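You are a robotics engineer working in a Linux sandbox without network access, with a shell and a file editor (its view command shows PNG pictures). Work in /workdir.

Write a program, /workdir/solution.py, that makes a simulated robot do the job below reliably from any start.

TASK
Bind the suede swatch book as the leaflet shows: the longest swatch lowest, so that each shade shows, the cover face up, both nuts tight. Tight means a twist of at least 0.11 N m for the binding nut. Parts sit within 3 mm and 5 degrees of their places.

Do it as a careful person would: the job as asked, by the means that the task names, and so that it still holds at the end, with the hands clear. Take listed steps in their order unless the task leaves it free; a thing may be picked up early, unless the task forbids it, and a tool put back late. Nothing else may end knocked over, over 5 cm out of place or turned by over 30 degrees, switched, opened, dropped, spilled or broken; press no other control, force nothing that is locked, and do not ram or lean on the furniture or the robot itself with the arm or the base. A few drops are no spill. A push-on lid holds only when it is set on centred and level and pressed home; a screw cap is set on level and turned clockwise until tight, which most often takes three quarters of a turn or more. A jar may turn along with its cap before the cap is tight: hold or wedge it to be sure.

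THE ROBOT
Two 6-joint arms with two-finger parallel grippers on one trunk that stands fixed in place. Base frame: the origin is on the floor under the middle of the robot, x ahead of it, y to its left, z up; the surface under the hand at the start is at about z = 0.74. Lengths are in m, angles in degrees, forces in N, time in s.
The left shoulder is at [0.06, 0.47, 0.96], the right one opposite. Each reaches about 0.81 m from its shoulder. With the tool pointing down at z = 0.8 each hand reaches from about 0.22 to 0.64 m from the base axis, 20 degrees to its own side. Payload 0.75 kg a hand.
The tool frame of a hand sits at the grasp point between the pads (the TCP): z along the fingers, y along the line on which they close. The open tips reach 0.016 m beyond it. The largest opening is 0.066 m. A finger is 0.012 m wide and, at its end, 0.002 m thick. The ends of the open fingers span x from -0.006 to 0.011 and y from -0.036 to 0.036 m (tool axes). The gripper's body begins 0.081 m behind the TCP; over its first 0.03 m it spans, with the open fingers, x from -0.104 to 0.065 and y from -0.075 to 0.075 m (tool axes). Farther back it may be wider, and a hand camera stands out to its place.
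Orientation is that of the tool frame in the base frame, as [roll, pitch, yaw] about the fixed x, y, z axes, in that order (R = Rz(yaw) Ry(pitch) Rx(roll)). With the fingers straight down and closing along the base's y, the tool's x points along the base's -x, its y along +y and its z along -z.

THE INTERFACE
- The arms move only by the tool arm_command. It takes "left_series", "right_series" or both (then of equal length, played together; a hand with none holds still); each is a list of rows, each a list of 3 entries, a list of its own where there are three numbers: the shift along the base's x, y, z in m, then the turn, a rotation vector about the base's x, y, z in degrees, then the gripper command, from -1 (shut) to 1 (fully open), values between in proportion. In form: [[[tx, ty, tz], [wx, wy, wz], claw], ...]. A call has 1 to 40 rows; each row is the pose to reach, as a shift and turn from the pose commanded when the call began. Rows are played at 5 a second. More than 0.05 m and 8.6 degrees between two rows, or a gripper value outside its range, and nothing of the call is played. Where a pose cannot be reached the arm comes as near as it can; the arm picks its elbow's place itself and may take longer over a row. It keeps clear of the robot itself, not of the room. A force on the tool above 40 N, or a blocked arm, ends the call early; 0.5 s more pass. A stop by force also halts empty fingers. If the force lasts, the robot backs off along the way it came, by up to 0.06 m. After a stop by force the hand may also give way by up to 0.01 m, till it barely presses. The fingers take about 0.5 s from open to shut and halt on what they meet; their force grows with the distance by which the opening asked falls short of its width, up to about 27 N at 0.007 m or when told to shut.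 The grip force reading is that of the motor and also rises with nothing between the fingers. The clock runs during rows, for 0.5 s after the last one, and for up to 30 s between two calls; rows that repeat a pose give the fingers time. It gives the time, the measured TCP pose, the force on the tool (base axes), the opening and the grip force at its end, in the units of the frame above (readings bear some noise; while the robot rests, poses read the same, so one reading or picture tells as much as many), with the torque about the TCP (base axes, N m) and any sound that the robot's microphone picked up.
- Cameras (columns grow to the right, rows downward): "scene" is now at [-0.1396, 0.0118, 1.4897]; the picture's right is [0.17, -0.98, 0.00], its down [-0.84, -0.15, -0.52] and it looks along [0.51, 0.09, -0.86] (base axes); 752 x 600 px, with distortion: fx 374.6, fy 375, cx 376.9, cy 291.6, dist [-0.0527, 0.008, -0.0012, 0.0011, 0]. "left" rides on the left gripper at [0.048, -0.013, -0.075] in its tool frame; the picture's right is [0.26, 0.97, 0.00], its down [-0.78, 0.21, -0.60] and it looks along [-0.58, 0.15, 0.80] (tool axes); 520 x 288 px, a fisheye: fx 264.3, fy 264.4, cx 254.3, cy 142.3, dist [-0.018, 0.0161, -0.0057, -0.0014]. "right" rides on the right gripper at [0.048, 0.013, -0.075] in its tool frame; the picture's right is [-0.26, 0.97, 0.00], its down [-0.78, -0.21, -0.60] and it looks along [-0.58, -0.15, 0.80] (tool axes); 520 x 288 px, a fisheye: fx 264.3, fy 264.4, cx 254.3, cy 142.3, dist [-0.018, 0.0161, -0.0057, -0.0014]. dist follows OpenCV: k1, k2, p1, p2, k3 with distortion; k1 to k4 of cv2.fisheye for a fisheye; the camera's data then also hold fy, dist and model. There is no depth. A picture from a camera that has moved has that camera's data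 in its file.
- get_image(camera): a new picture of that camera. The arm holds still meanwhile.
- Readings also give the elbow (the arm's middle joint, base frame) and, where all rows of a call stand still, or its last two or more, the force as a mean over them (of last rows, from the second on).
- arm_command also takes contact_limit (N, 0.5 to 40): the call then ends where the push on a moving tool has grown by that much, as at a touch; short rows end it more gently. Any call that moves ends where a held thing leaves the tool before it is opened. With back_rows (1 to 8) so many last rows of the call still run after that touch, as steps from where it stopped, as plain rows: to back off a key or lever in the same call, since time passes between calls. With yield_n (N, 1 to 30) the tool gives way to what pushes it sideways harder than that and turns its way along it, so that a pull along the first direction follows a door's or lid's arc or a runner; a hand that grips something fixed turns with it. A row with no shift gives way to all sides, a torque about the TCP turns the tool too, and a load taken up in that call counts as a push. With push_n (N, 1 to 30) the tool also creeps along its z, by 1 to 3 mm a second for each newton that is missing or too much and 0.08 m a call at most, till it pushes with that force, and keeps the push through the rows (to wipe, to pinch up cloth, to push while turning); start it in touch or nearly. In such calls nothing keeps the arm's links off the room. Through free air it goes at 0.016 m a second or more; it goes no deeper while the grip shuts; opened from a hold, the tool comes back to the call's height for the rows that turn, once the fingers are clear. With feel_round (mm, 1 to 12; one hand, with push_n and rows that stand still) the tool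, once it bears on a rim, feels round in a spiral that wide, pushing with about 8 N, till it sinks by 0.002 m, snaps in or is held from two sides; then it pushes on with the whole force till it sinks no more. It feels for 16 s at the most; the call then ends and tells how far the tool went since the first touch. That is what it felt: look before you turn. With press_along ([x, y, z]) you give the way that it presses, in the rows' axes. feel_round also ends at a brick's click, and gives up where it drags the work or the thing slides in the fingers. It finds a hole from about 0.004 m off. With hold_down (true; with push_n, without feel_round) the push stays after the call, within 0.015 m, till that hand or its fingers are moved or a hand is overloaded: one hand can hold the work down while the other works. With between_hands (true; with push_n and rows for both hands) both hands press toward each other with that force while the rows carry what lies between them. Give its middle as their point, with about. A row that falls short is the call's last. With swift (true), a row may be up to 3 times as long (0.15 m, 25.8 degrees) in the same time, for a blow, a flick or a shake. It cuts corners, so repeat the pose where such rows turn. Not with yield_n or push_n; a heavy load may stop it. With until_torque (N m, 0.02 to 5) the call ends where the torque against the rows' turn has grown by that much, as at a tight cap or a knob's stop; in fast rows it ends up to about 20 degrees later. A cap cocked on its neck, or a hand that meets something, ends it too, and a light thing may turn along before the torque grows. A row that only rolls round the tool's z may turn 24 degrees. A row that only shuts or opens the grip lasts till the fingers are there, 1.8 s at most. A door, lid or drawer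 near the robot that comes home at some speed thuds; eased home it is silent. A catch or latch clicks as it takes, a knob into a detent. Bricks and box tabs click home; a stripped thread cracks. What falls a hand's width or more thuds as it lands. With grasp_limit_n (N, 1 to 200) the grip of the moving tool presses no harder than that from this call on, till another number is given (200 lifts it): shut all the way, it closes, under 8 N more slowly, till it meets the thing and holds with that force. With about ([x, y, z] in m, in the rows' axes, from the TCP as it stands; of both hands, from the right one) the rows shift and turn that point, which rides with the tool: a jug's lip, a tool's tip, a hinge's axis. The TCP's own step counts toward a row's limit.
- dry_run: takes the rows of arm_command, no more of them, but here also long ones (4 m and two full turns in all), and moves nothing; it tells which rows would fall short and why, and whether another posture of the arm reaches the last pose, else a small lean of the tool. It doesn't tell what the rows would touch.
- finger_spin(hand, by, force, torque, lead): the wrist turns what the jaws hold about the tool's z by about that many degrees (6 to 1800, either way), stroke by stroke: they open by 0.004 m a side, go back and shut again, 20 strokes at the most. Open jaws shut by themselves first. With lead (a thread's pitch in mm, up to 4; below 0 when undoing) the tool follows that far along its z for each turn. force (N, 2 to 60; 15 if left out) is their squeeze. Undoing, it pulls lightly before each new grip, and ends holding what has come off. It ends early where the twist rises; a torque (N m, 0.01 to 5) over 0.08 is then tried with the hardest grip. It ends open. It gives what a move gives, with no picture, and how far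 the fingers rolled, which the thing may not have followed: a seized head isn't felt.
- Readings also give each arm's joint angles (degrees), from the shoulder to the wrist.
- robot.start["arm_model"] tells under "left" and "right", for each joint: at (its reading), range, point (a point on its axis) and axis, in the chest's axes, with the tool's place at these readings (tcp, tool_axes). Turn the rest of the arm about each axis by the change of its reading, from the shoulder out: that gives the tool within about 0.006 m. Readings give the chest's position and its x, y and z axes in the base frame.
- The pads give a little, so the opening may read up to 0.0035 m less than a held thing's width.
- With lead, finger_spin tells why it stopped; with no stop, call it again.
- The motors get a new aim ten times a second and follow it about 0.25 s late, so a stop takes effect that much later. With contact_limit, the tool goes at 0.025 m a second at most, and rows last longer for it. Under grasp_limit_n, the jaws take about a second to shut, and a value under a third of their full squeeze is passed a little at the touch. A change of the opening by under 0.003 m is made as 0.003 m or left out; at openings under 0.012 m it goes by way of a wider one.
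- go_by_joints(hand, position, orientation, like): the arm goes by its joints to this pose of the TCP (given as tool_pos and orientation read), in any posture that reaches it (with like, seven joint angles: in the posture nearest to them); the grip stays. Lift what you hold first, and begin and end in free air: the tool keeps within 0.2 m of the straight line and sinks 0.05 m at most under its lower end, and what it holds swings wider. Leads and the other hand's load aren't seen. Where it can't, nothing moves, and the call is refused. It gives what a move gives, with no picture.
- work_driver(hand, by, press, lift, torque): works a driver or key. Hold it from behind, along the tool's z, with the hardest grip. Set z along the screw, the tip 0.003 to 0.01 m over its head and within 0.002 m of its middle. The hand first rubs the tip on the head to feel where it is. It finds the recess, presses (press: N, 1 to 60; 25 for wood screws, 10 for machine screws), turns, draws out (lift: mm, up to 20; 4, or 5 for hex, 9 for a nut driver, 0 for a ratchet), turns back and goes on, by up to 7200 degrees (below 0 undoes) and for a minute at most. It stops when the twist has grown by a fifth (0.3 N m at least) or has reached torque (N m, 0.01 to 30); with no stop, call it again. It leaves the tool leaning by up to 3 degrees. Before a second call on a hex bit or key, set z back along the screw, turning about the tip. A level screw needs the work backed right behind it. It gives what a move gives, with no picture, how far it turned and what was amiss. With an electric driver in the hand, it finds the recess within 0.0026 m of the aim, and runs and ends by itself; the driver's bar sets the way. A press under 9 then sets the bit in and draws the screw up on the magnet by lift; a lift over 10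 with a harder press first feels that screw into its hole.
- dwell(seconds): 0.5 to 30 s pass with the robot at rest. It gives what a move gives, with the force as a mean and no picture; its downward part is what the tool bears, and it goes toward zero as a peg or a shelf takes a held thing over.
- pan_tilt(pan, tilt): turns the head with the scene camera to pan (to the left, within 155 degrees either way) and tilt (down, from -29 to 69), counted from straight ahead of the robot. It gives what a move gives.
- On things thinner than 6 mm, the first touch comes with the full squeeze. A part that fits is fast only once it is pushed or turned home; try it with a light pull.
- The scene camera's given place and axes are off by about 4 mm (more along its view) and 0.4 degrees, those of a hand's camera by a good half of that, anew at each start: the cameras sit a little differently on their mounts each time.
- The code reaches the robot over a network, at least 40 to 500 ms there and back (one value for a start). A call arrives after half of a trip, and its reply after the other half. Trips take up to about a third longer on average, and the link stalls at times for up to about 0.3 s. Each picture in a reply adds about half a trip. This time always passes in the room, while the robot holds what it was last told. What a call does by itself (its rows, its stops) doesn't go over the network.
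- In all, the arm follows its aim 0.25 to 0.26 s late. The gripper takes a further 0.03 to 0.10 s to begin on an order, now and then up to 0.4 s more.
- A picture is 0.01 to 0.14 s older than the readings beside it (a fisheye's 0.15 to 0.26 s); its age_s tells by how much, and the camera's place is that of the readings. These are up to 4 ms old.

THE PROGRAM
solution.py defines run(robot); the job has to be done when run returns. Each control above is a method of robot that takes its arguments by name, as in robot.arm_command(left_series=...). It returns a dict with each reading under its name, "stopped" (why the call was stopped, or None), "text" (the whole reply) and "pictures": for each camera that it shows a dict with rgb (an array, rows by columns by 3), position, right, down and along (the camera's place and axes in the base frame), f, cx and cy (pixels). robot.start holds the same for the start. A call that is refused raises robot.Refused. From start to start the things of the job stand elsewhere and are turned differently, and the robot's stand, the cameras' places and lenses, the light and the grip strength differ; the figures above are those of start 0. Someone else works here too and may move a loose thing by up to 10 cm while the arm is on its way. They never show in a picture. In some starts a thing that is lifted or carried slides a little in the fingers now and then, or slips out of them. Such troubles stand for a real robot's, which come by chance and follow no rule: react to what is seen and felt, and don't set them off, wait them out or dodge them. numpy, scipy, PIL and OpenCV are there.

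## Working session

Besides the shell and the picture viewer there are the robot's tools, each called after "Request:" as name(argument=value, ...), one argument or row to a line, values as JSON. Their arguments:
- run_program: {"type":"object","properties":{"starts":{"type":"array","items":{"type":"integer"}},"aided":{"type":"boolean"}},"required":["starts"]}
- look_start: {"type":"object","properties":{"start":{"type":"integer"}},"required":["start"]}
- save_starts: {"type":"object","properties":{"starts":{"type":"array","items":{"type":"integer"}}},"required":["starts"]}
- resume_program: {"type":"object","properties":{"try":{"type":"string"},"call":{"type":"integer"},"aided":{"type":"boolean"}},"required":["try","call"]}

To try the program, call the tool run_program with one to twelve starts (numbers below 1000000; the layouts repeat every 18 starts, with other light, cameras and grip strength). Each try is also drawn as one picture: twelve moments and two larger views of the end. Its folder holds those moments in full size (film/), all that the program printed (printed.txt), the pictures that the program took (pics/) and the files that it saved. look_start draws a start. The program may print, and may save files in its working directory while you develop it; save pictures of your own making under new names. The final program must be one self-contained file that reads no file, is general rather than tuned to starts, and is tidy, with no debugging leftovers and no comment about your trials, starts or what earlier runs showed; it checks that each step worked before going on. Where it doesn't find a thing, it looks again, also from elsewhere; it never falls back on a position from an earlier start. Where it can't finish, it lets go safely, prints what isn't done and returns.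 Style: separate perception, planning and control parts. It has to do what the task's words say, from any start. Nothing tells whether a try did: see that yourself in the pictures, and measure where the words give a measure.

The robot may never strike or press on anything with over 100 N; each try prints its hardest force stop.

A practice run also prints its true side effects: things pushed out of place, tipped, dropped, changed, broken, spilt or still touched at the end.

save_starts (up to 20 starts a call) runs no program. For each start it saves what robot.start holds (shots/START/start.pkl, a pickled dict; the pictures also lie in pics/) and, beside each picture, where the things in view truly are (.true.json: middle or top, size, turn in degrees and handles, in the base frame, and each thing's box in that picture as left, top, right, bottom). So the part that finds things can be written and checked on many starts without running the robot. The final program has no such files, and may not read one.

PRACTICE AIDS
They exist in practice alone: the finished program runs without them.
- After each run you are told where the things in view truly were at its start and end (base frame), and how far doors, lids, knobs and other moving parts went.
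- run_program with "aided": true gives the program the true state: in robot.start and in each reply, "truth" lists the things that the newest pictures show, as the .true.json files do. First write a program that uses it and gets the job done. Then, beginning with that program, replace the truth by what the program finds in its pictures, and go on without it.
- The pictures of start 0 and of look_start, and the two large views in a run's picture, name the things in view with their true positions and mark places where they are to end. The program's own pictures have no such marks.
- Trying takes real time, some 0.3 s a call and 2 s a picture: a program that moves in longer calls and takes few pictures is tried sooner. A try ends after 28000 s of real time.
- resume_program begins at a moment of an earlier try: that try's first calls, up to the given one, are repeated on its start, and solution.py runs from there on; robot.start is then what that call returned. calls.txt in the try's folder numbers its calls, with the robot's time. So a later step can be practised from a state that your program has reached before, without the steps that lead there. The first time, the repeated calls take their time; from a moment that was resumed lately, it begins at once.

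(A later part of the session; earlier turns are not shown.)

View /tmp/m0.png

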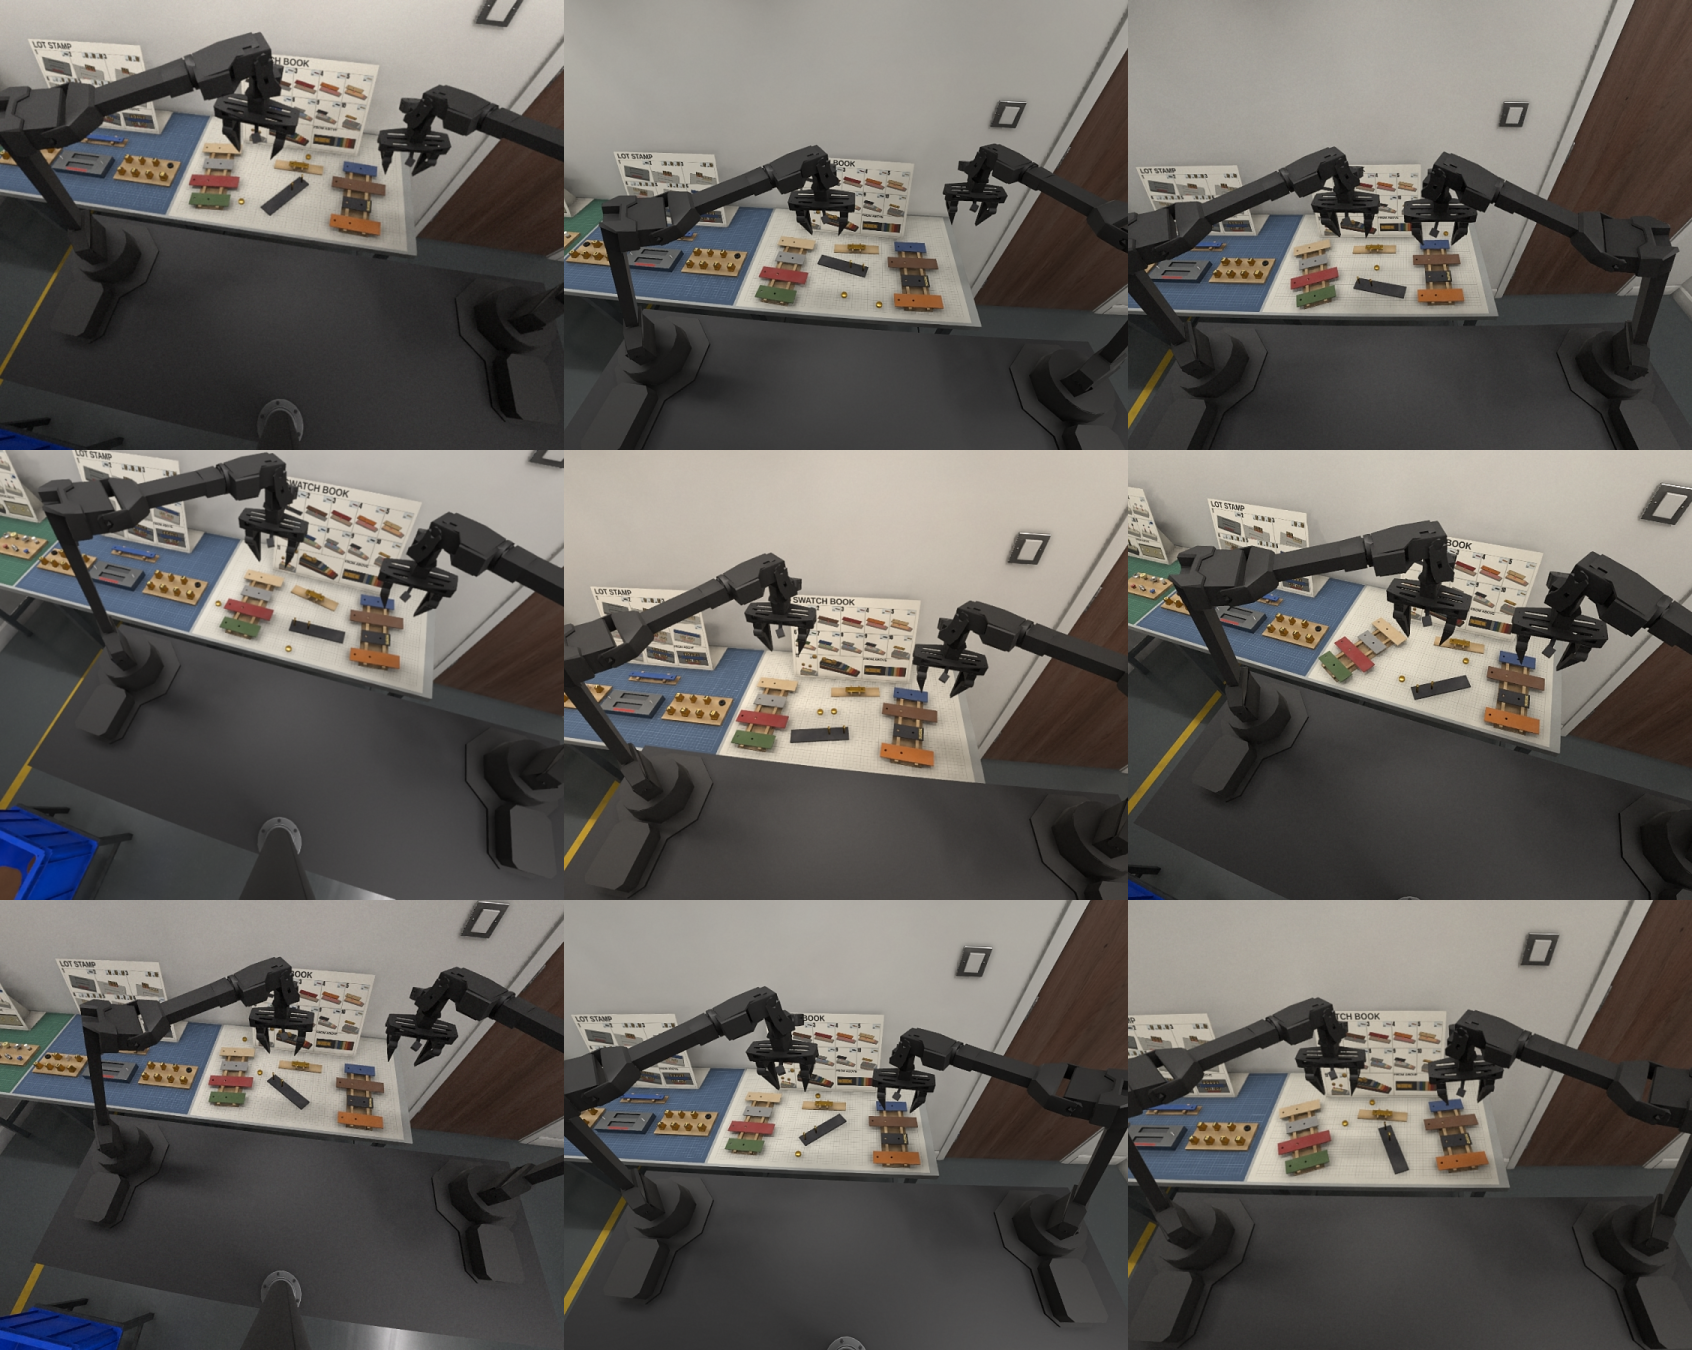

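```bash
mkdir -p /workdir/dev; cd /workdir; cat > dev/base.py <<'EOF'
import numpy as np, cv2, pickle, time
from scipy.spatial.transform import Rotation as Rot

def rpy(o): return Rot.from_euler('xyz', o, degrees=True).as_matrix()
def Rz(a): return Rot.from_euler('z', a, degrees=True).as_matrix()
def Ry(a): return Rot.from_euler('y', a, degrees=True).as_matrix()
def Rx(a): return Rot.from_euler('x', a, degrees=True).as_matrix()
DOWN = np.diag([-1., 1., -1.])
class Arm:
    def __init__(s, robot, side):
        s.robot, s.side = robot, side
        s.last = robot.start
        s.p = np.array(robot.start[side+'_tool_pos']); s.R = rpy(robot.start[side+'_orientation']); s.g = 1.
    def move(s, p, R, g=None, step=0.04, ang=8, hold=1, **kw):
        if g is not None: s.g = g
        p = np.array(p, float)
        while True:
            d = p - s.p; w = Rot.from_matrix(R @ s.R.T).as_rotvec(degrees=True)
            n = int(max(1, np.ceil(np.linalg.norm(d)/step), np.ceil(np.linalg.norm(w)/ang)))
            m = min(n, 38)
            rows = [[(d*(i+1)/n).tolist(), (w*(i+1)/n).tolist(), s.g] for i in range(m)]
            rows += [rows[-1]]*hold
            r = s.robot.arm_command(**{s.side+'_series': rows}, **kw)
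            s.p = s.p + d*m/n; s.R = Rot.from_rotvec(w*m/n, degrees=True).as_matrix() @ s.R
            s.last = r
            if m == n or r['stopped']: return r
EOF
cat dev/base.py > solution.py; cat >> solution.py <<'EOF'
def run(robot):
    L, R = Arm(robot,'left'), Arm(robot,'right')
    log=[]
    def snap(a,name):
        r=robot.get_image(camera=a.side); log.append((name,r)); print(name, r['text'])
    r=L.move([0.25,0.50,1.05],DOWN); print(r['text'], r.keys(), r.get('pictures',{}).keys())
    r=R.move([0.25,-0.40,1.05],DOWN); print(r['text'])
    r=robot.pan_tilt(pan=8,tilt=50); print(r['text'], r.get('pictures',{}).keys())
    log.append(('scene',robot.get_image(camera='scene')))
    # leaflet
    for y in (0.17,0.07,-0.03):
        for z in (0.95,0.88,0.82):
            L.move([0.56,y,z+0.02],Ry(-35)@DOWN); snap(L,f'leaf{y}_{z}')
    L.move([0.4,0.08,0.92],DOWN); snap(L,'board')
    L.move([0.42,0.07,0.83],DOWN); snap(L,'board')
    L.move([0.42,0.07,0.80],DOWN); snap(L,'board')
    L.move([0.52,0.06,0.82],DOWN); snap(L,'plate')
    L.move([0.52,0.06,0.79],DOWN); snap(L,'plate')
    L.move([0.52,0.06,0.85],DOWN); 
    L.move([0.35,0.22,0.85],DOWN); 
    L.move([0.35,0.22,0.785],DOWN); snap(L,'nut')
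    L.move([0.4,0.33,0.85],DOWN); snap(L,'rack')
    L.move([0.4,0.33,0.80],DOWN); snap(L,'rack')
    L.move([0.4,0.33,0.85],Rz(90)@DOWN); snap(L,'rack')
    L.move([0.4,0.33,0.80],Rz(90)@DOWN); snap(L,'rack')
    pickle.dump(log,open('log.pkl','wb'))
EOF
```

```text
(no output)
```

Request:
run_program(
  starts=[0],
)

```text
start 0: the program ran to its end; ended at 63 s after 44 calls; force stops 1, the hardest at 58 N; side effects: none; picture: runs/003_start0/film.png
truly, at the start (base frame, m): back board middle [0.397, 0.086, 0.763], turned 144.0 degrees; brown swatch middle [0.466, -0.147, 0.758], turned -93.0 degrees; red swatch middle [0.405, 0.328, 0.758], turned -84.0 degrees; orange swatch middle [0.316, -0.14, 0.758], turned -93.0 degrees; beige swatch middle [0.554, 0.343, 0.758], turned -84.0 degrees; green swatch middle [0.33, 0.32, 0.758], turned -84.0 degrees; blue swatch middle [0.541, -0.15, 0.758], turned -93.0 degrees; grey swatch middle [0.48, 0.335, 0.758], turned -84.0 degrees; front cover middle [0.391, -0.143, 0.758], turned -93.0 degrees; binding plate middle [0.524, 0.06, 0.757], turned -91.0 degrees; binding nut middle [0.348, 0.222, 0.746], turned 4.0 degrees; binding nut middle [0.576, 0.032, 0.746], turned 52.0 degrees; swatch rack middle [0.429, -0.145, 0.748], turned -93.0 degrees; plate rest middle [0.524, 0.06, 0.747], turned -91.0 degrees; swatch rack middle [0.442, 0.332, 0.748], turned -84.0 degrees; swatch book leaflet middle [0.679, 0.07, 0.885], turned -90.0 degrees
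truly, at the end (base frame, m): back board middle [0.482, 0.064, 0.763], turned 134.0 degrees; brown swatch middle [0.466, -0.147, 0.758], turned -93.0 degrees; red swatch middle [0.405, 0.328, 0.758], turned -84.0 degrees; orange swatch middle [0.316, -0.14, 0.758], turned -93.0 degrees; beige swatch middle [0.554, 0.343, 0.758], turned -84.0 degrees; green swatch middle [0.333, 0.32, 0.758], turned -85.0 degrees; blue swatch middle [0.541, -0.15, 0.758], turned -93.0 degrees; grey swatch middle [0.48, 0.335, 0.758], turned -84.0 degrees; front cover middle [0.391, -0.143, 0.758], turned -93.0 degrees; binding plate middle [0.563, 0.06, 0.757], turned -67.0 degrees; binding nut middle [0.348, 0.222, 0.746], turned 4.0 degrees; binding nut middle [0.605, 0.04, 0.746], turned 53.0 degrees; swatch rack middle [0.442, 0.331, 0.748], turned -84.0 degrees; brass letter middle [0.392, 0.502, 0.763], turned -90.0 degrees; knurled nut middle [0.448, 0.502, 0.754], turned 90.0 degrees; brass type middle [0.392, 0.554, 0.763], turned -90.0 degrees
 tool's z of: [160.0, -180.0]
chest position: [-0.0, 0.0, 0.9601]
chest axes: [[1.0, 0.0, 0.0], [0.0, 1.0, 0.0], [0.0, 0.0, 1.0]]
head pan, tilt: [9.9, 59.0] dict_keys(['stopped', 'text', 'time', 'left_tool_pos', 'left_orientation', 'left_wrist_force', 'left_wrist_torque', 'left_grip_width', 'left_finger_force', 'left_joint angles', 'left_elbow', 'right_tool_pos', 'right_orientation', 'right_wrist_force', 'right_wrist_torque', 'right_grip_width', 'right_finger_force', 'right_joint angles', 'right_elbow', "left joints allow a turn about the tool's z of", 'chest position', 'chest axes', 'head pan, tilt', 'pictures']) dict_keys([])
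time: 5.7
left_tool_pos: [0.2505, 0.4994, 1.0543]
left_orientation: [-179.1, 0.0, -179.7]
left_wrist_force: [2.3, -0.7, 3.1]
left_wrist_torque: [0.05, 0.11, 0.07]
left_grip_width: 0.066
left_finger_force: 0.1
left_joint angles: [-9.7, -31.6, 0.0, 120.2, 0.9, 91.6, -9.5]
left_elbow: [-0.0449, 0.4518, 1.2469]
right_tool_pos: [0.2506, -0.3994, 1.0546]
right_orientation: [179.5, 0.6, 180.0]
right_wrist_force: [3.5, 3.0, 3.1]
right_wrist_torque: [-0.05, -0.07, -0.08]
right_grip_width: 0.066
right_finger_force: 0.0
right_joint angles: [20.0, -30.1, 0.0, 119.2, 0.3, 90.3, 20.0]
right_elbow: [-0.033, -0.5042, 1.249]
right joints allow a turn about the tool's z of: [150.0, -190.0]
chest position: [-0.0, 0.0, 0.9601]
chest axes: [[1.0, 0.0, 0.0], [0.0, 1.0, 0.0], [0.0, 0.0, 1.0]]
head pan, tilt: [9.9, 59.0]
time: 7.3
left_tool_pos: [0.2504, 0.4995, 1.0542]
left_orientation: [-179.1, 0.0, -179.7]
left_wrist_force: [2.1, -0.4, 2.6]
left_wrist_torque: [0.02, 0.06, 0.08]
left_grip_width: 0.066
left_finger_force: 0.1
left_joint angles: [-9.7, -31.6, 0.0, 120.2, 0.9, 91.6, -9.5]
left_elbow: [-0.0449, 0.4518, 1.2469]
right_tool_pos: [0.2504, -0.3994, 1.0544]
right_orientation: [179.5, 0.5, 180.0]
right_wrist_force: [3.5, 2.4, 2.3]
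right_wrist_torque: [-0.04, -0.08, -0.1]
right_grip_width: 0.066
right_finger_force: 0.0
right_joint angles: [20.0, -30.1, 0.0, 119.2, 0.3, 90.3, 20.0]
right_elbow: [-0.033, -0.5042, 1.249]
chest position: [-0.0, 0.0, 0.9601]
chest axes: [[1.0, 0.0, 0.0], [0.0, 1.0, 0.0], [0.0, 0.0, 1.0]]
head pan, tilt: [8.1, 50.0] dict_keys([])
leaf0.17_0.95 taken
leaf0.17_0.88 taken
leaf0.17_0.82 taken
leaf0.07_0.95 taken
leaf0.07_0.88 taken
leaf0.07_0.82 taken
leaf-0.03_0.95 taken
leaf-0.03_0.88 taken
leaf-0.03_0.82 taken
board taken
board taken
board taken
plate taken
plate taken
nut taken
rack taken
rack taken
rack taken
rack taken
```

View /workdir/runs/003_start0/film.png

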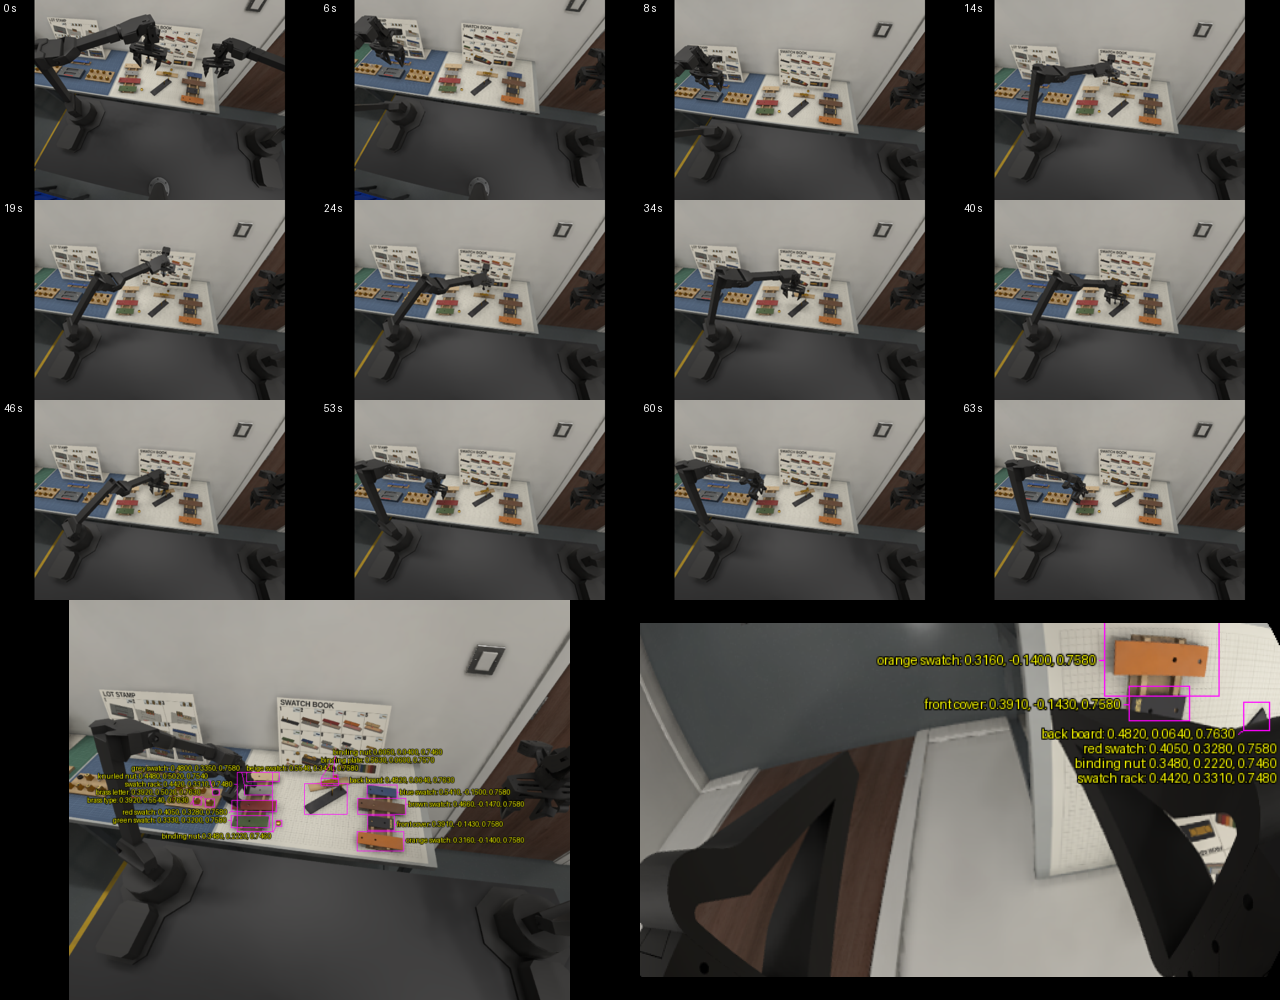

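```bash
cd /workdir/runs/003_start0; ls . pics film; cat calls.txt | cut -c1-200; python3 -c "
import pickle
l=pickle.load(open('log.pkl','rb'))
print(l[3][1].keys(), l[3][1]['pictures'].keys(), {k:v for k,v in l[3][1]['pictures']['left'].items() if k!='rgb'})
"
```

```text
.:
calls.txt
film
film.png
log.pkl
pics
printed.txt
solution.py

film:
00_0s.png
01_6s.png
02_8s.png
03_14s.png
04_19s.png
05_24s.png
06_34s.png
07_40s.png
08_46s.png
09_53s.png
10_60s.png
11_63s.png

pics:
000_left.json
000_left.png
000_right.json
000_right.png
000_scene.json
000_scene.png
005_scene.json
005_scene.png
007_left.json
007_left.png
010_left.json
010_left.png
012_left.json
012_left.png
015_left.json
015_left.png
017_left.json
017_left.png
019_left.json
019_left.png
022_left.json
022_left.png
024_left.json
024_left.png
027_left.json
027_left.png
030_left.json
030_left.png
032_left.json
032_left.png
034_left.json
034_left.png
037_left.json
037_left.png
039_left.json
039_left.png
044_left.json
044_left.png
047_left.json
047_left.png
049_left.json
049_left.png
052_left.json
052_left.png
054_left.json
054_left.png
1 3.0 s arm_command
2 5.7 s arm_command
3 7.3 s pan_tilt
4 7.8 s get_image
5 11.8 s arm_command
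6 12.2 s get_image
7 14.0 s arm_command
8 14.5 s get_image
9 16.3 s arm_command
10 16.7 s get_image
11 19.1 s arm_command
12 19.6 s get_image
13 21.4 s arm_command
14 21.9 s get_image
15 23.7 s arm_command
16 24.2 s get_image
17 26.4 s arm_command
18 26.9 s get_image
19 28.8 s arm_command
20 29.2 s get_image
21 31.3 s arm_command
22 31.8 s get_image
23 34.4 s arm_command
24 35.0 s get_image
25 37.0 s arm_command
26 37.4 s get_image
27 39.0 s arm_command
28 39.5 s get_image
29 41.5 s arm_command
30 42.2 s get_image
31 43.8 s arm_command
32 44.4 s get_image
33 46.3 s arm_command
34 48.7 s arm_command
35 50.3 s arm_command
36 50.9 s get_image
37 53.1 s arm_command
38 53.6 s get_image
39 55.5 s arm_command
40 56.0 s get_image
41 59.9 s arm_command
42 60.5 s get_image
43 62.3 s arm_command
44 62.7 s get_image
dict_keys(['stopped', 'text', 'taken', 'pictures']) dict_keys(['left']) {'position': array([0.4753, 0.16  , 0.876 ]), 'right': array([-0.201 ,  0.9673, -0.1546]), 'down': array([0.2952, 0.2104, 0.9319]), 'along': array([ 0.934 ,  0.1416, -0.3279]), 'f': 264.3, 'cx': 254.3, 'cy': 142.3, 'fy': 264.4, 'dist': array([-0.018 ,  0.0161, -0.0057, -0.0014]), 'model': 'fisheye', 'age_s': 0.204}
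```

```bash
cd /workdir/runs/003_start0; python3 -c "
import cv2,numpy as np,glob
fs=sorted(glob.glob('pics/*_left.png'))[1:]
ims=[cv2.imread(f)[::-1,::-1] for f in fs]
cv2.imwrite('/tmp/a.png',np.vstack([np.hstack(ims[i*3:i*3+3]) for i in range(3)]))
ims=ims[9:]+[ims[0]*0]*2
cv2.imwrite('/tmp/b.png',np.vstack([np.hstack(ims[i*3:i*3+3]) for i in range(4)]))
s=cv2.imread('pics/005_scene.png'); cv2.imwrite('/tmp/c.png',cv2.resize(s[130:400,220:560],None,fx=4,fy=4,interpolation=cv2.INTER_CUBIC))
"
```

```text
(no output)
```

View /tmp/a.png

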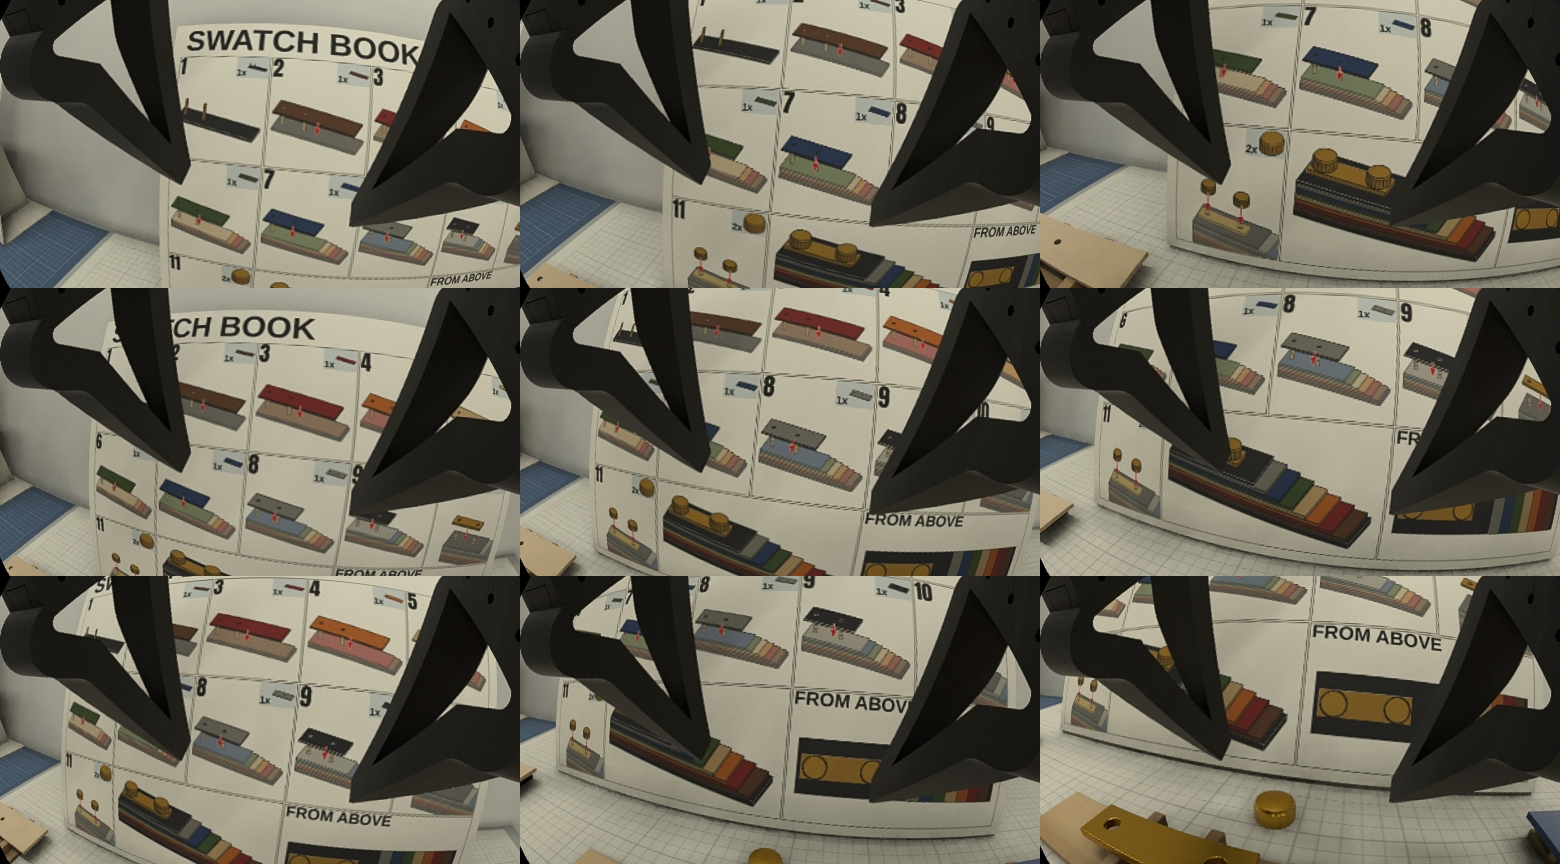

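View /tmp/b.png

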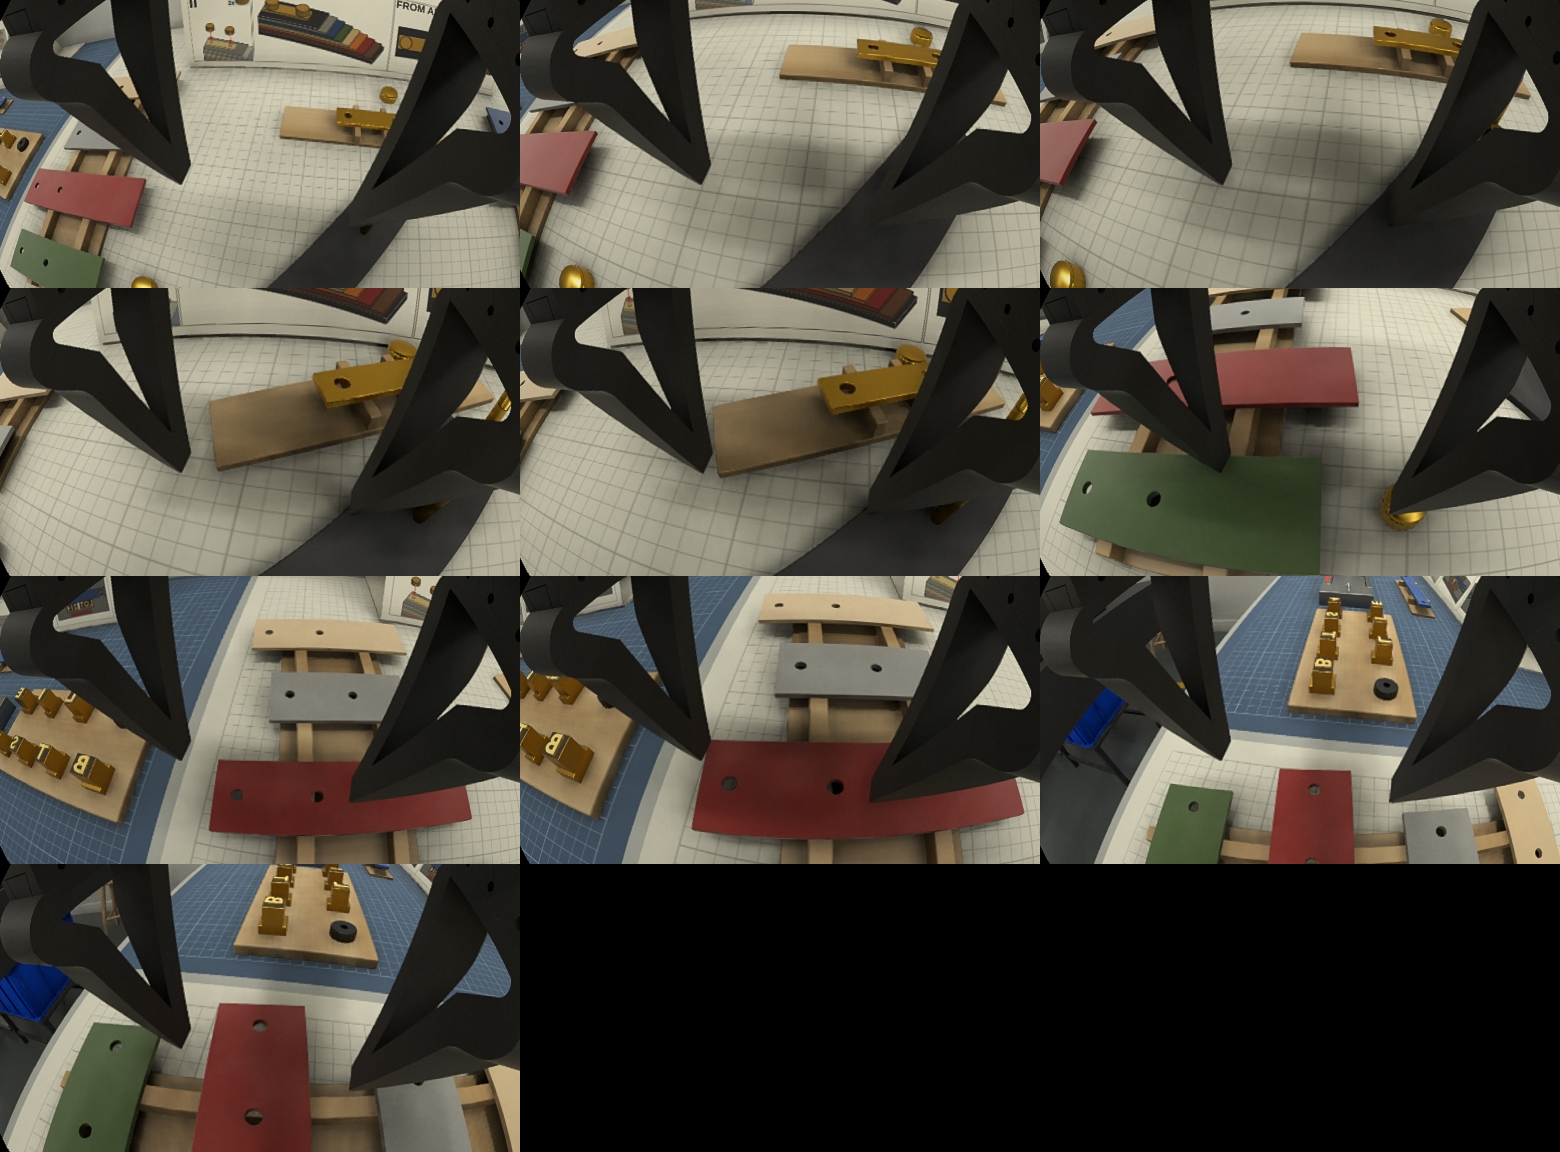

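View /tmp/c.png

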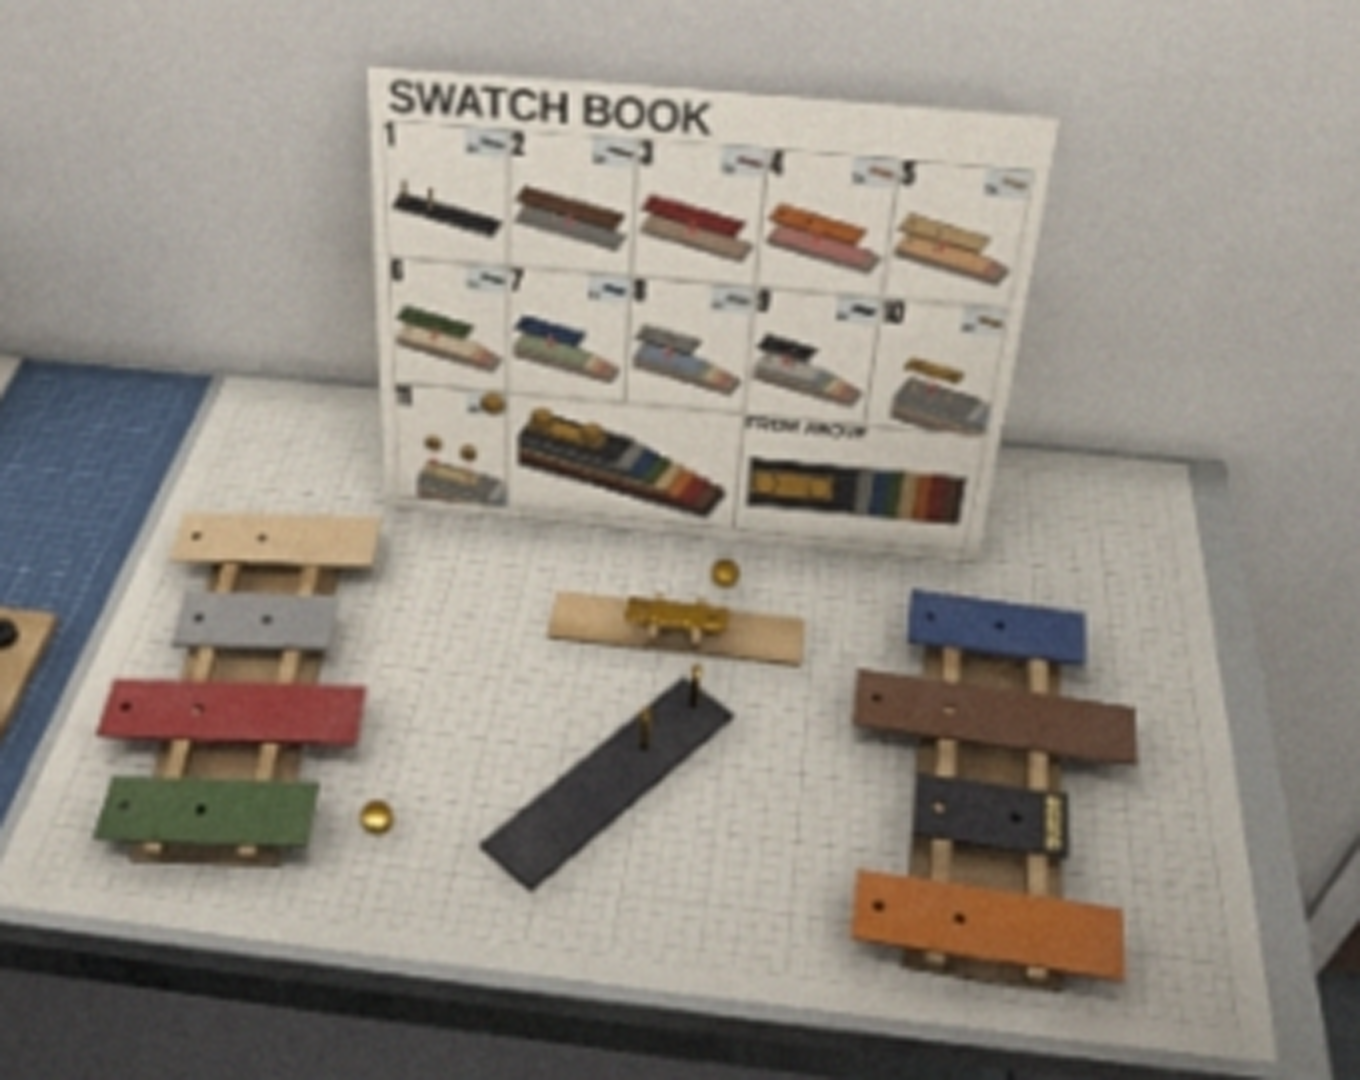

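```bash
cd /workdir/runs/003_start0; python3 -c "
import cv2,numpy as np,glob,json
for f in sorted(glob.glob('pics/*_left.json')): 
    d=json.load(open(f)); print(f,d['position'],d['along'],d['age_s'])
a=cv2.imread('pics/032_left.png')[::-1,::-1]; b=cv2.imread('pics/054_left.png')[::-1,::-1]
cv2.imwrite('/tmp/a.png',np.vstack([cv2.resize(x,None,fx=2.5,fy=2.5,interpolation=cv2.INTER_CUBIC) for x in (a,b)]))
"; head -22 printed.txt
```

```text
pics/000_left.json [0.2145, 0.1099, 1.1467] [0.5675, 0.1666, -0.8064] 0.206
pics/007_left.json [0.4743, 0.1607, 0.9999] [0.9294, 0.1425, -0.3404] 0.204
pics/010_left.json [0.4756, 0.1601, 0.9375] [0.9332, 0.1439, -0.3293] 0.201
pics/012_left.json [0.4753, 0.16, 0.876] [0.934, 0.1416, -0.3279] 0.204
pics/015_left.json [0.4761, 0.0645, 0.9955] [0.9294, 0.1498, -0.3371] 0.201
pics/017_left.json [0.4776, 0.0627, 0.9336] [0.9324, 0.1453, -0.3308] 0.204
pics/019_left.json [0.4758, 0.0616, 0.8745] [0.9324, 0.1459, -0.3306] 0.211
pics/022_left.json [0.4738, 0.0038, 0.946] [0.9301, 0.1505, -0.3351] 0.202
pics/024_left.json [0.471, 0.0042, 0.8664] [0.9268, 0.15, -0.3445] 0.215
pics/027_left.json [0.4718, 0.0033, 0.8216] [0.9329, 0.1429, -0.3305] 0.224
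pics/030_left.json [0.347, 0.1093, 0.9347] [0.5696, 0.1573, -0.8067] 0.199
pics/032_left.json [0.3633, 0.1044, 0.8538] [0.5726, 0.153, -0.8054] 0.212
pics/034_left.json [0.367, 0.1029, 0.8388] [0.5852, 0.1385, -0.799] 0.216
pics/037_left.json [0.4604, 0.0915, 0.8407] [0.5695, 0.1453, -0.809] 0.207
pics/039_left.json [0.4644, 0.088, 0.8385] [0.5887, 0.1183, -0.7996] 0.211
pics/044_left.json [0.3009, 0.2467, 0.848] [0.5905, 0.1393, -0.7949] 0.215
pics/047_left.json [0.3485, 0.3588, 0.9039] [0.5683, 0.1423, -0.8104] 0.216
pics/049_left.json [0.3543, 0.3568, 0.8652] [0.5929, 0.1357, -0.7937] 0.212
pics/052_left.json [0.4092, 0.3196, 0.9034] [-0.1602, 0.6094, -0.7764] 0.195
pics/054_left.json [0.4143, 0.3177, 0.8641] [-0.1363, 0.5999, -0.7883] 0.198
time: 3.0
left_tool_pos: [0.2508, 0.4995, 1.0547]
left_orientation: [-179.1, 0.1, -179.7]
left_wrist_force: [3.3, -0.5, 3.8]
left_wrist_torque: [0.05, 0.13, 0.04]
left_grip_width: 0.066
left_finger_force: 0.0
left_joint angles: [-9.7, -31.6, 0.0, 120.1, 0.8, 91.6, -9.5]
left_elbow: [-0.0449, 0.4518, 1.2469]
right_tool_pos: [0.3621, -0.2063, 0.9701]
right_orientation: [-179.1, -1.0, -179.7]
right_wrist_force: [-0.3, -0.9, -0.5]
right_wrist_torque: [0.06, -0.03, 0.0]
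right_grip_width: 0.066
right_finger_force: 0.1
right_joint angles: [41.1, 10.9, 0.0, 93.3, 0.0, 77.2, 40.8]
right_elbow: [0.1469, -0.394, 1.2431]
left joints allow a turn about the tool's z of: [160.0, -180.0]
chest position: [-0.0, 0.0, 0.9601]
chest axes: [[1.0, 0.0, 0.0], [0.0, 1.0, 0.0], [0.0, 0.0, 1.0]]
head pan, tilt: [9.9, 59.0] dict_keys(['stopped', 'text', 'time', 'left_tool_pos', 'left_orientation', 'left_wrist_force', 'left_wrist_torque', 'left_grip_width', 'left_finger_force', 'left_joint angles', 'left_elbow', 'right_tool_pos', 'right_orientation', 'right_wrist_force', 'right_wrist_torque', 'right_grip_width', 'right_finger_force', 'right_joint angles', 'right_elbow', "left joints allow a turn about the tool's z of", 'chest position', 'chest axes', 'head pan, tilt', 'pictures']) dict_keys([])
time: 5.7
```

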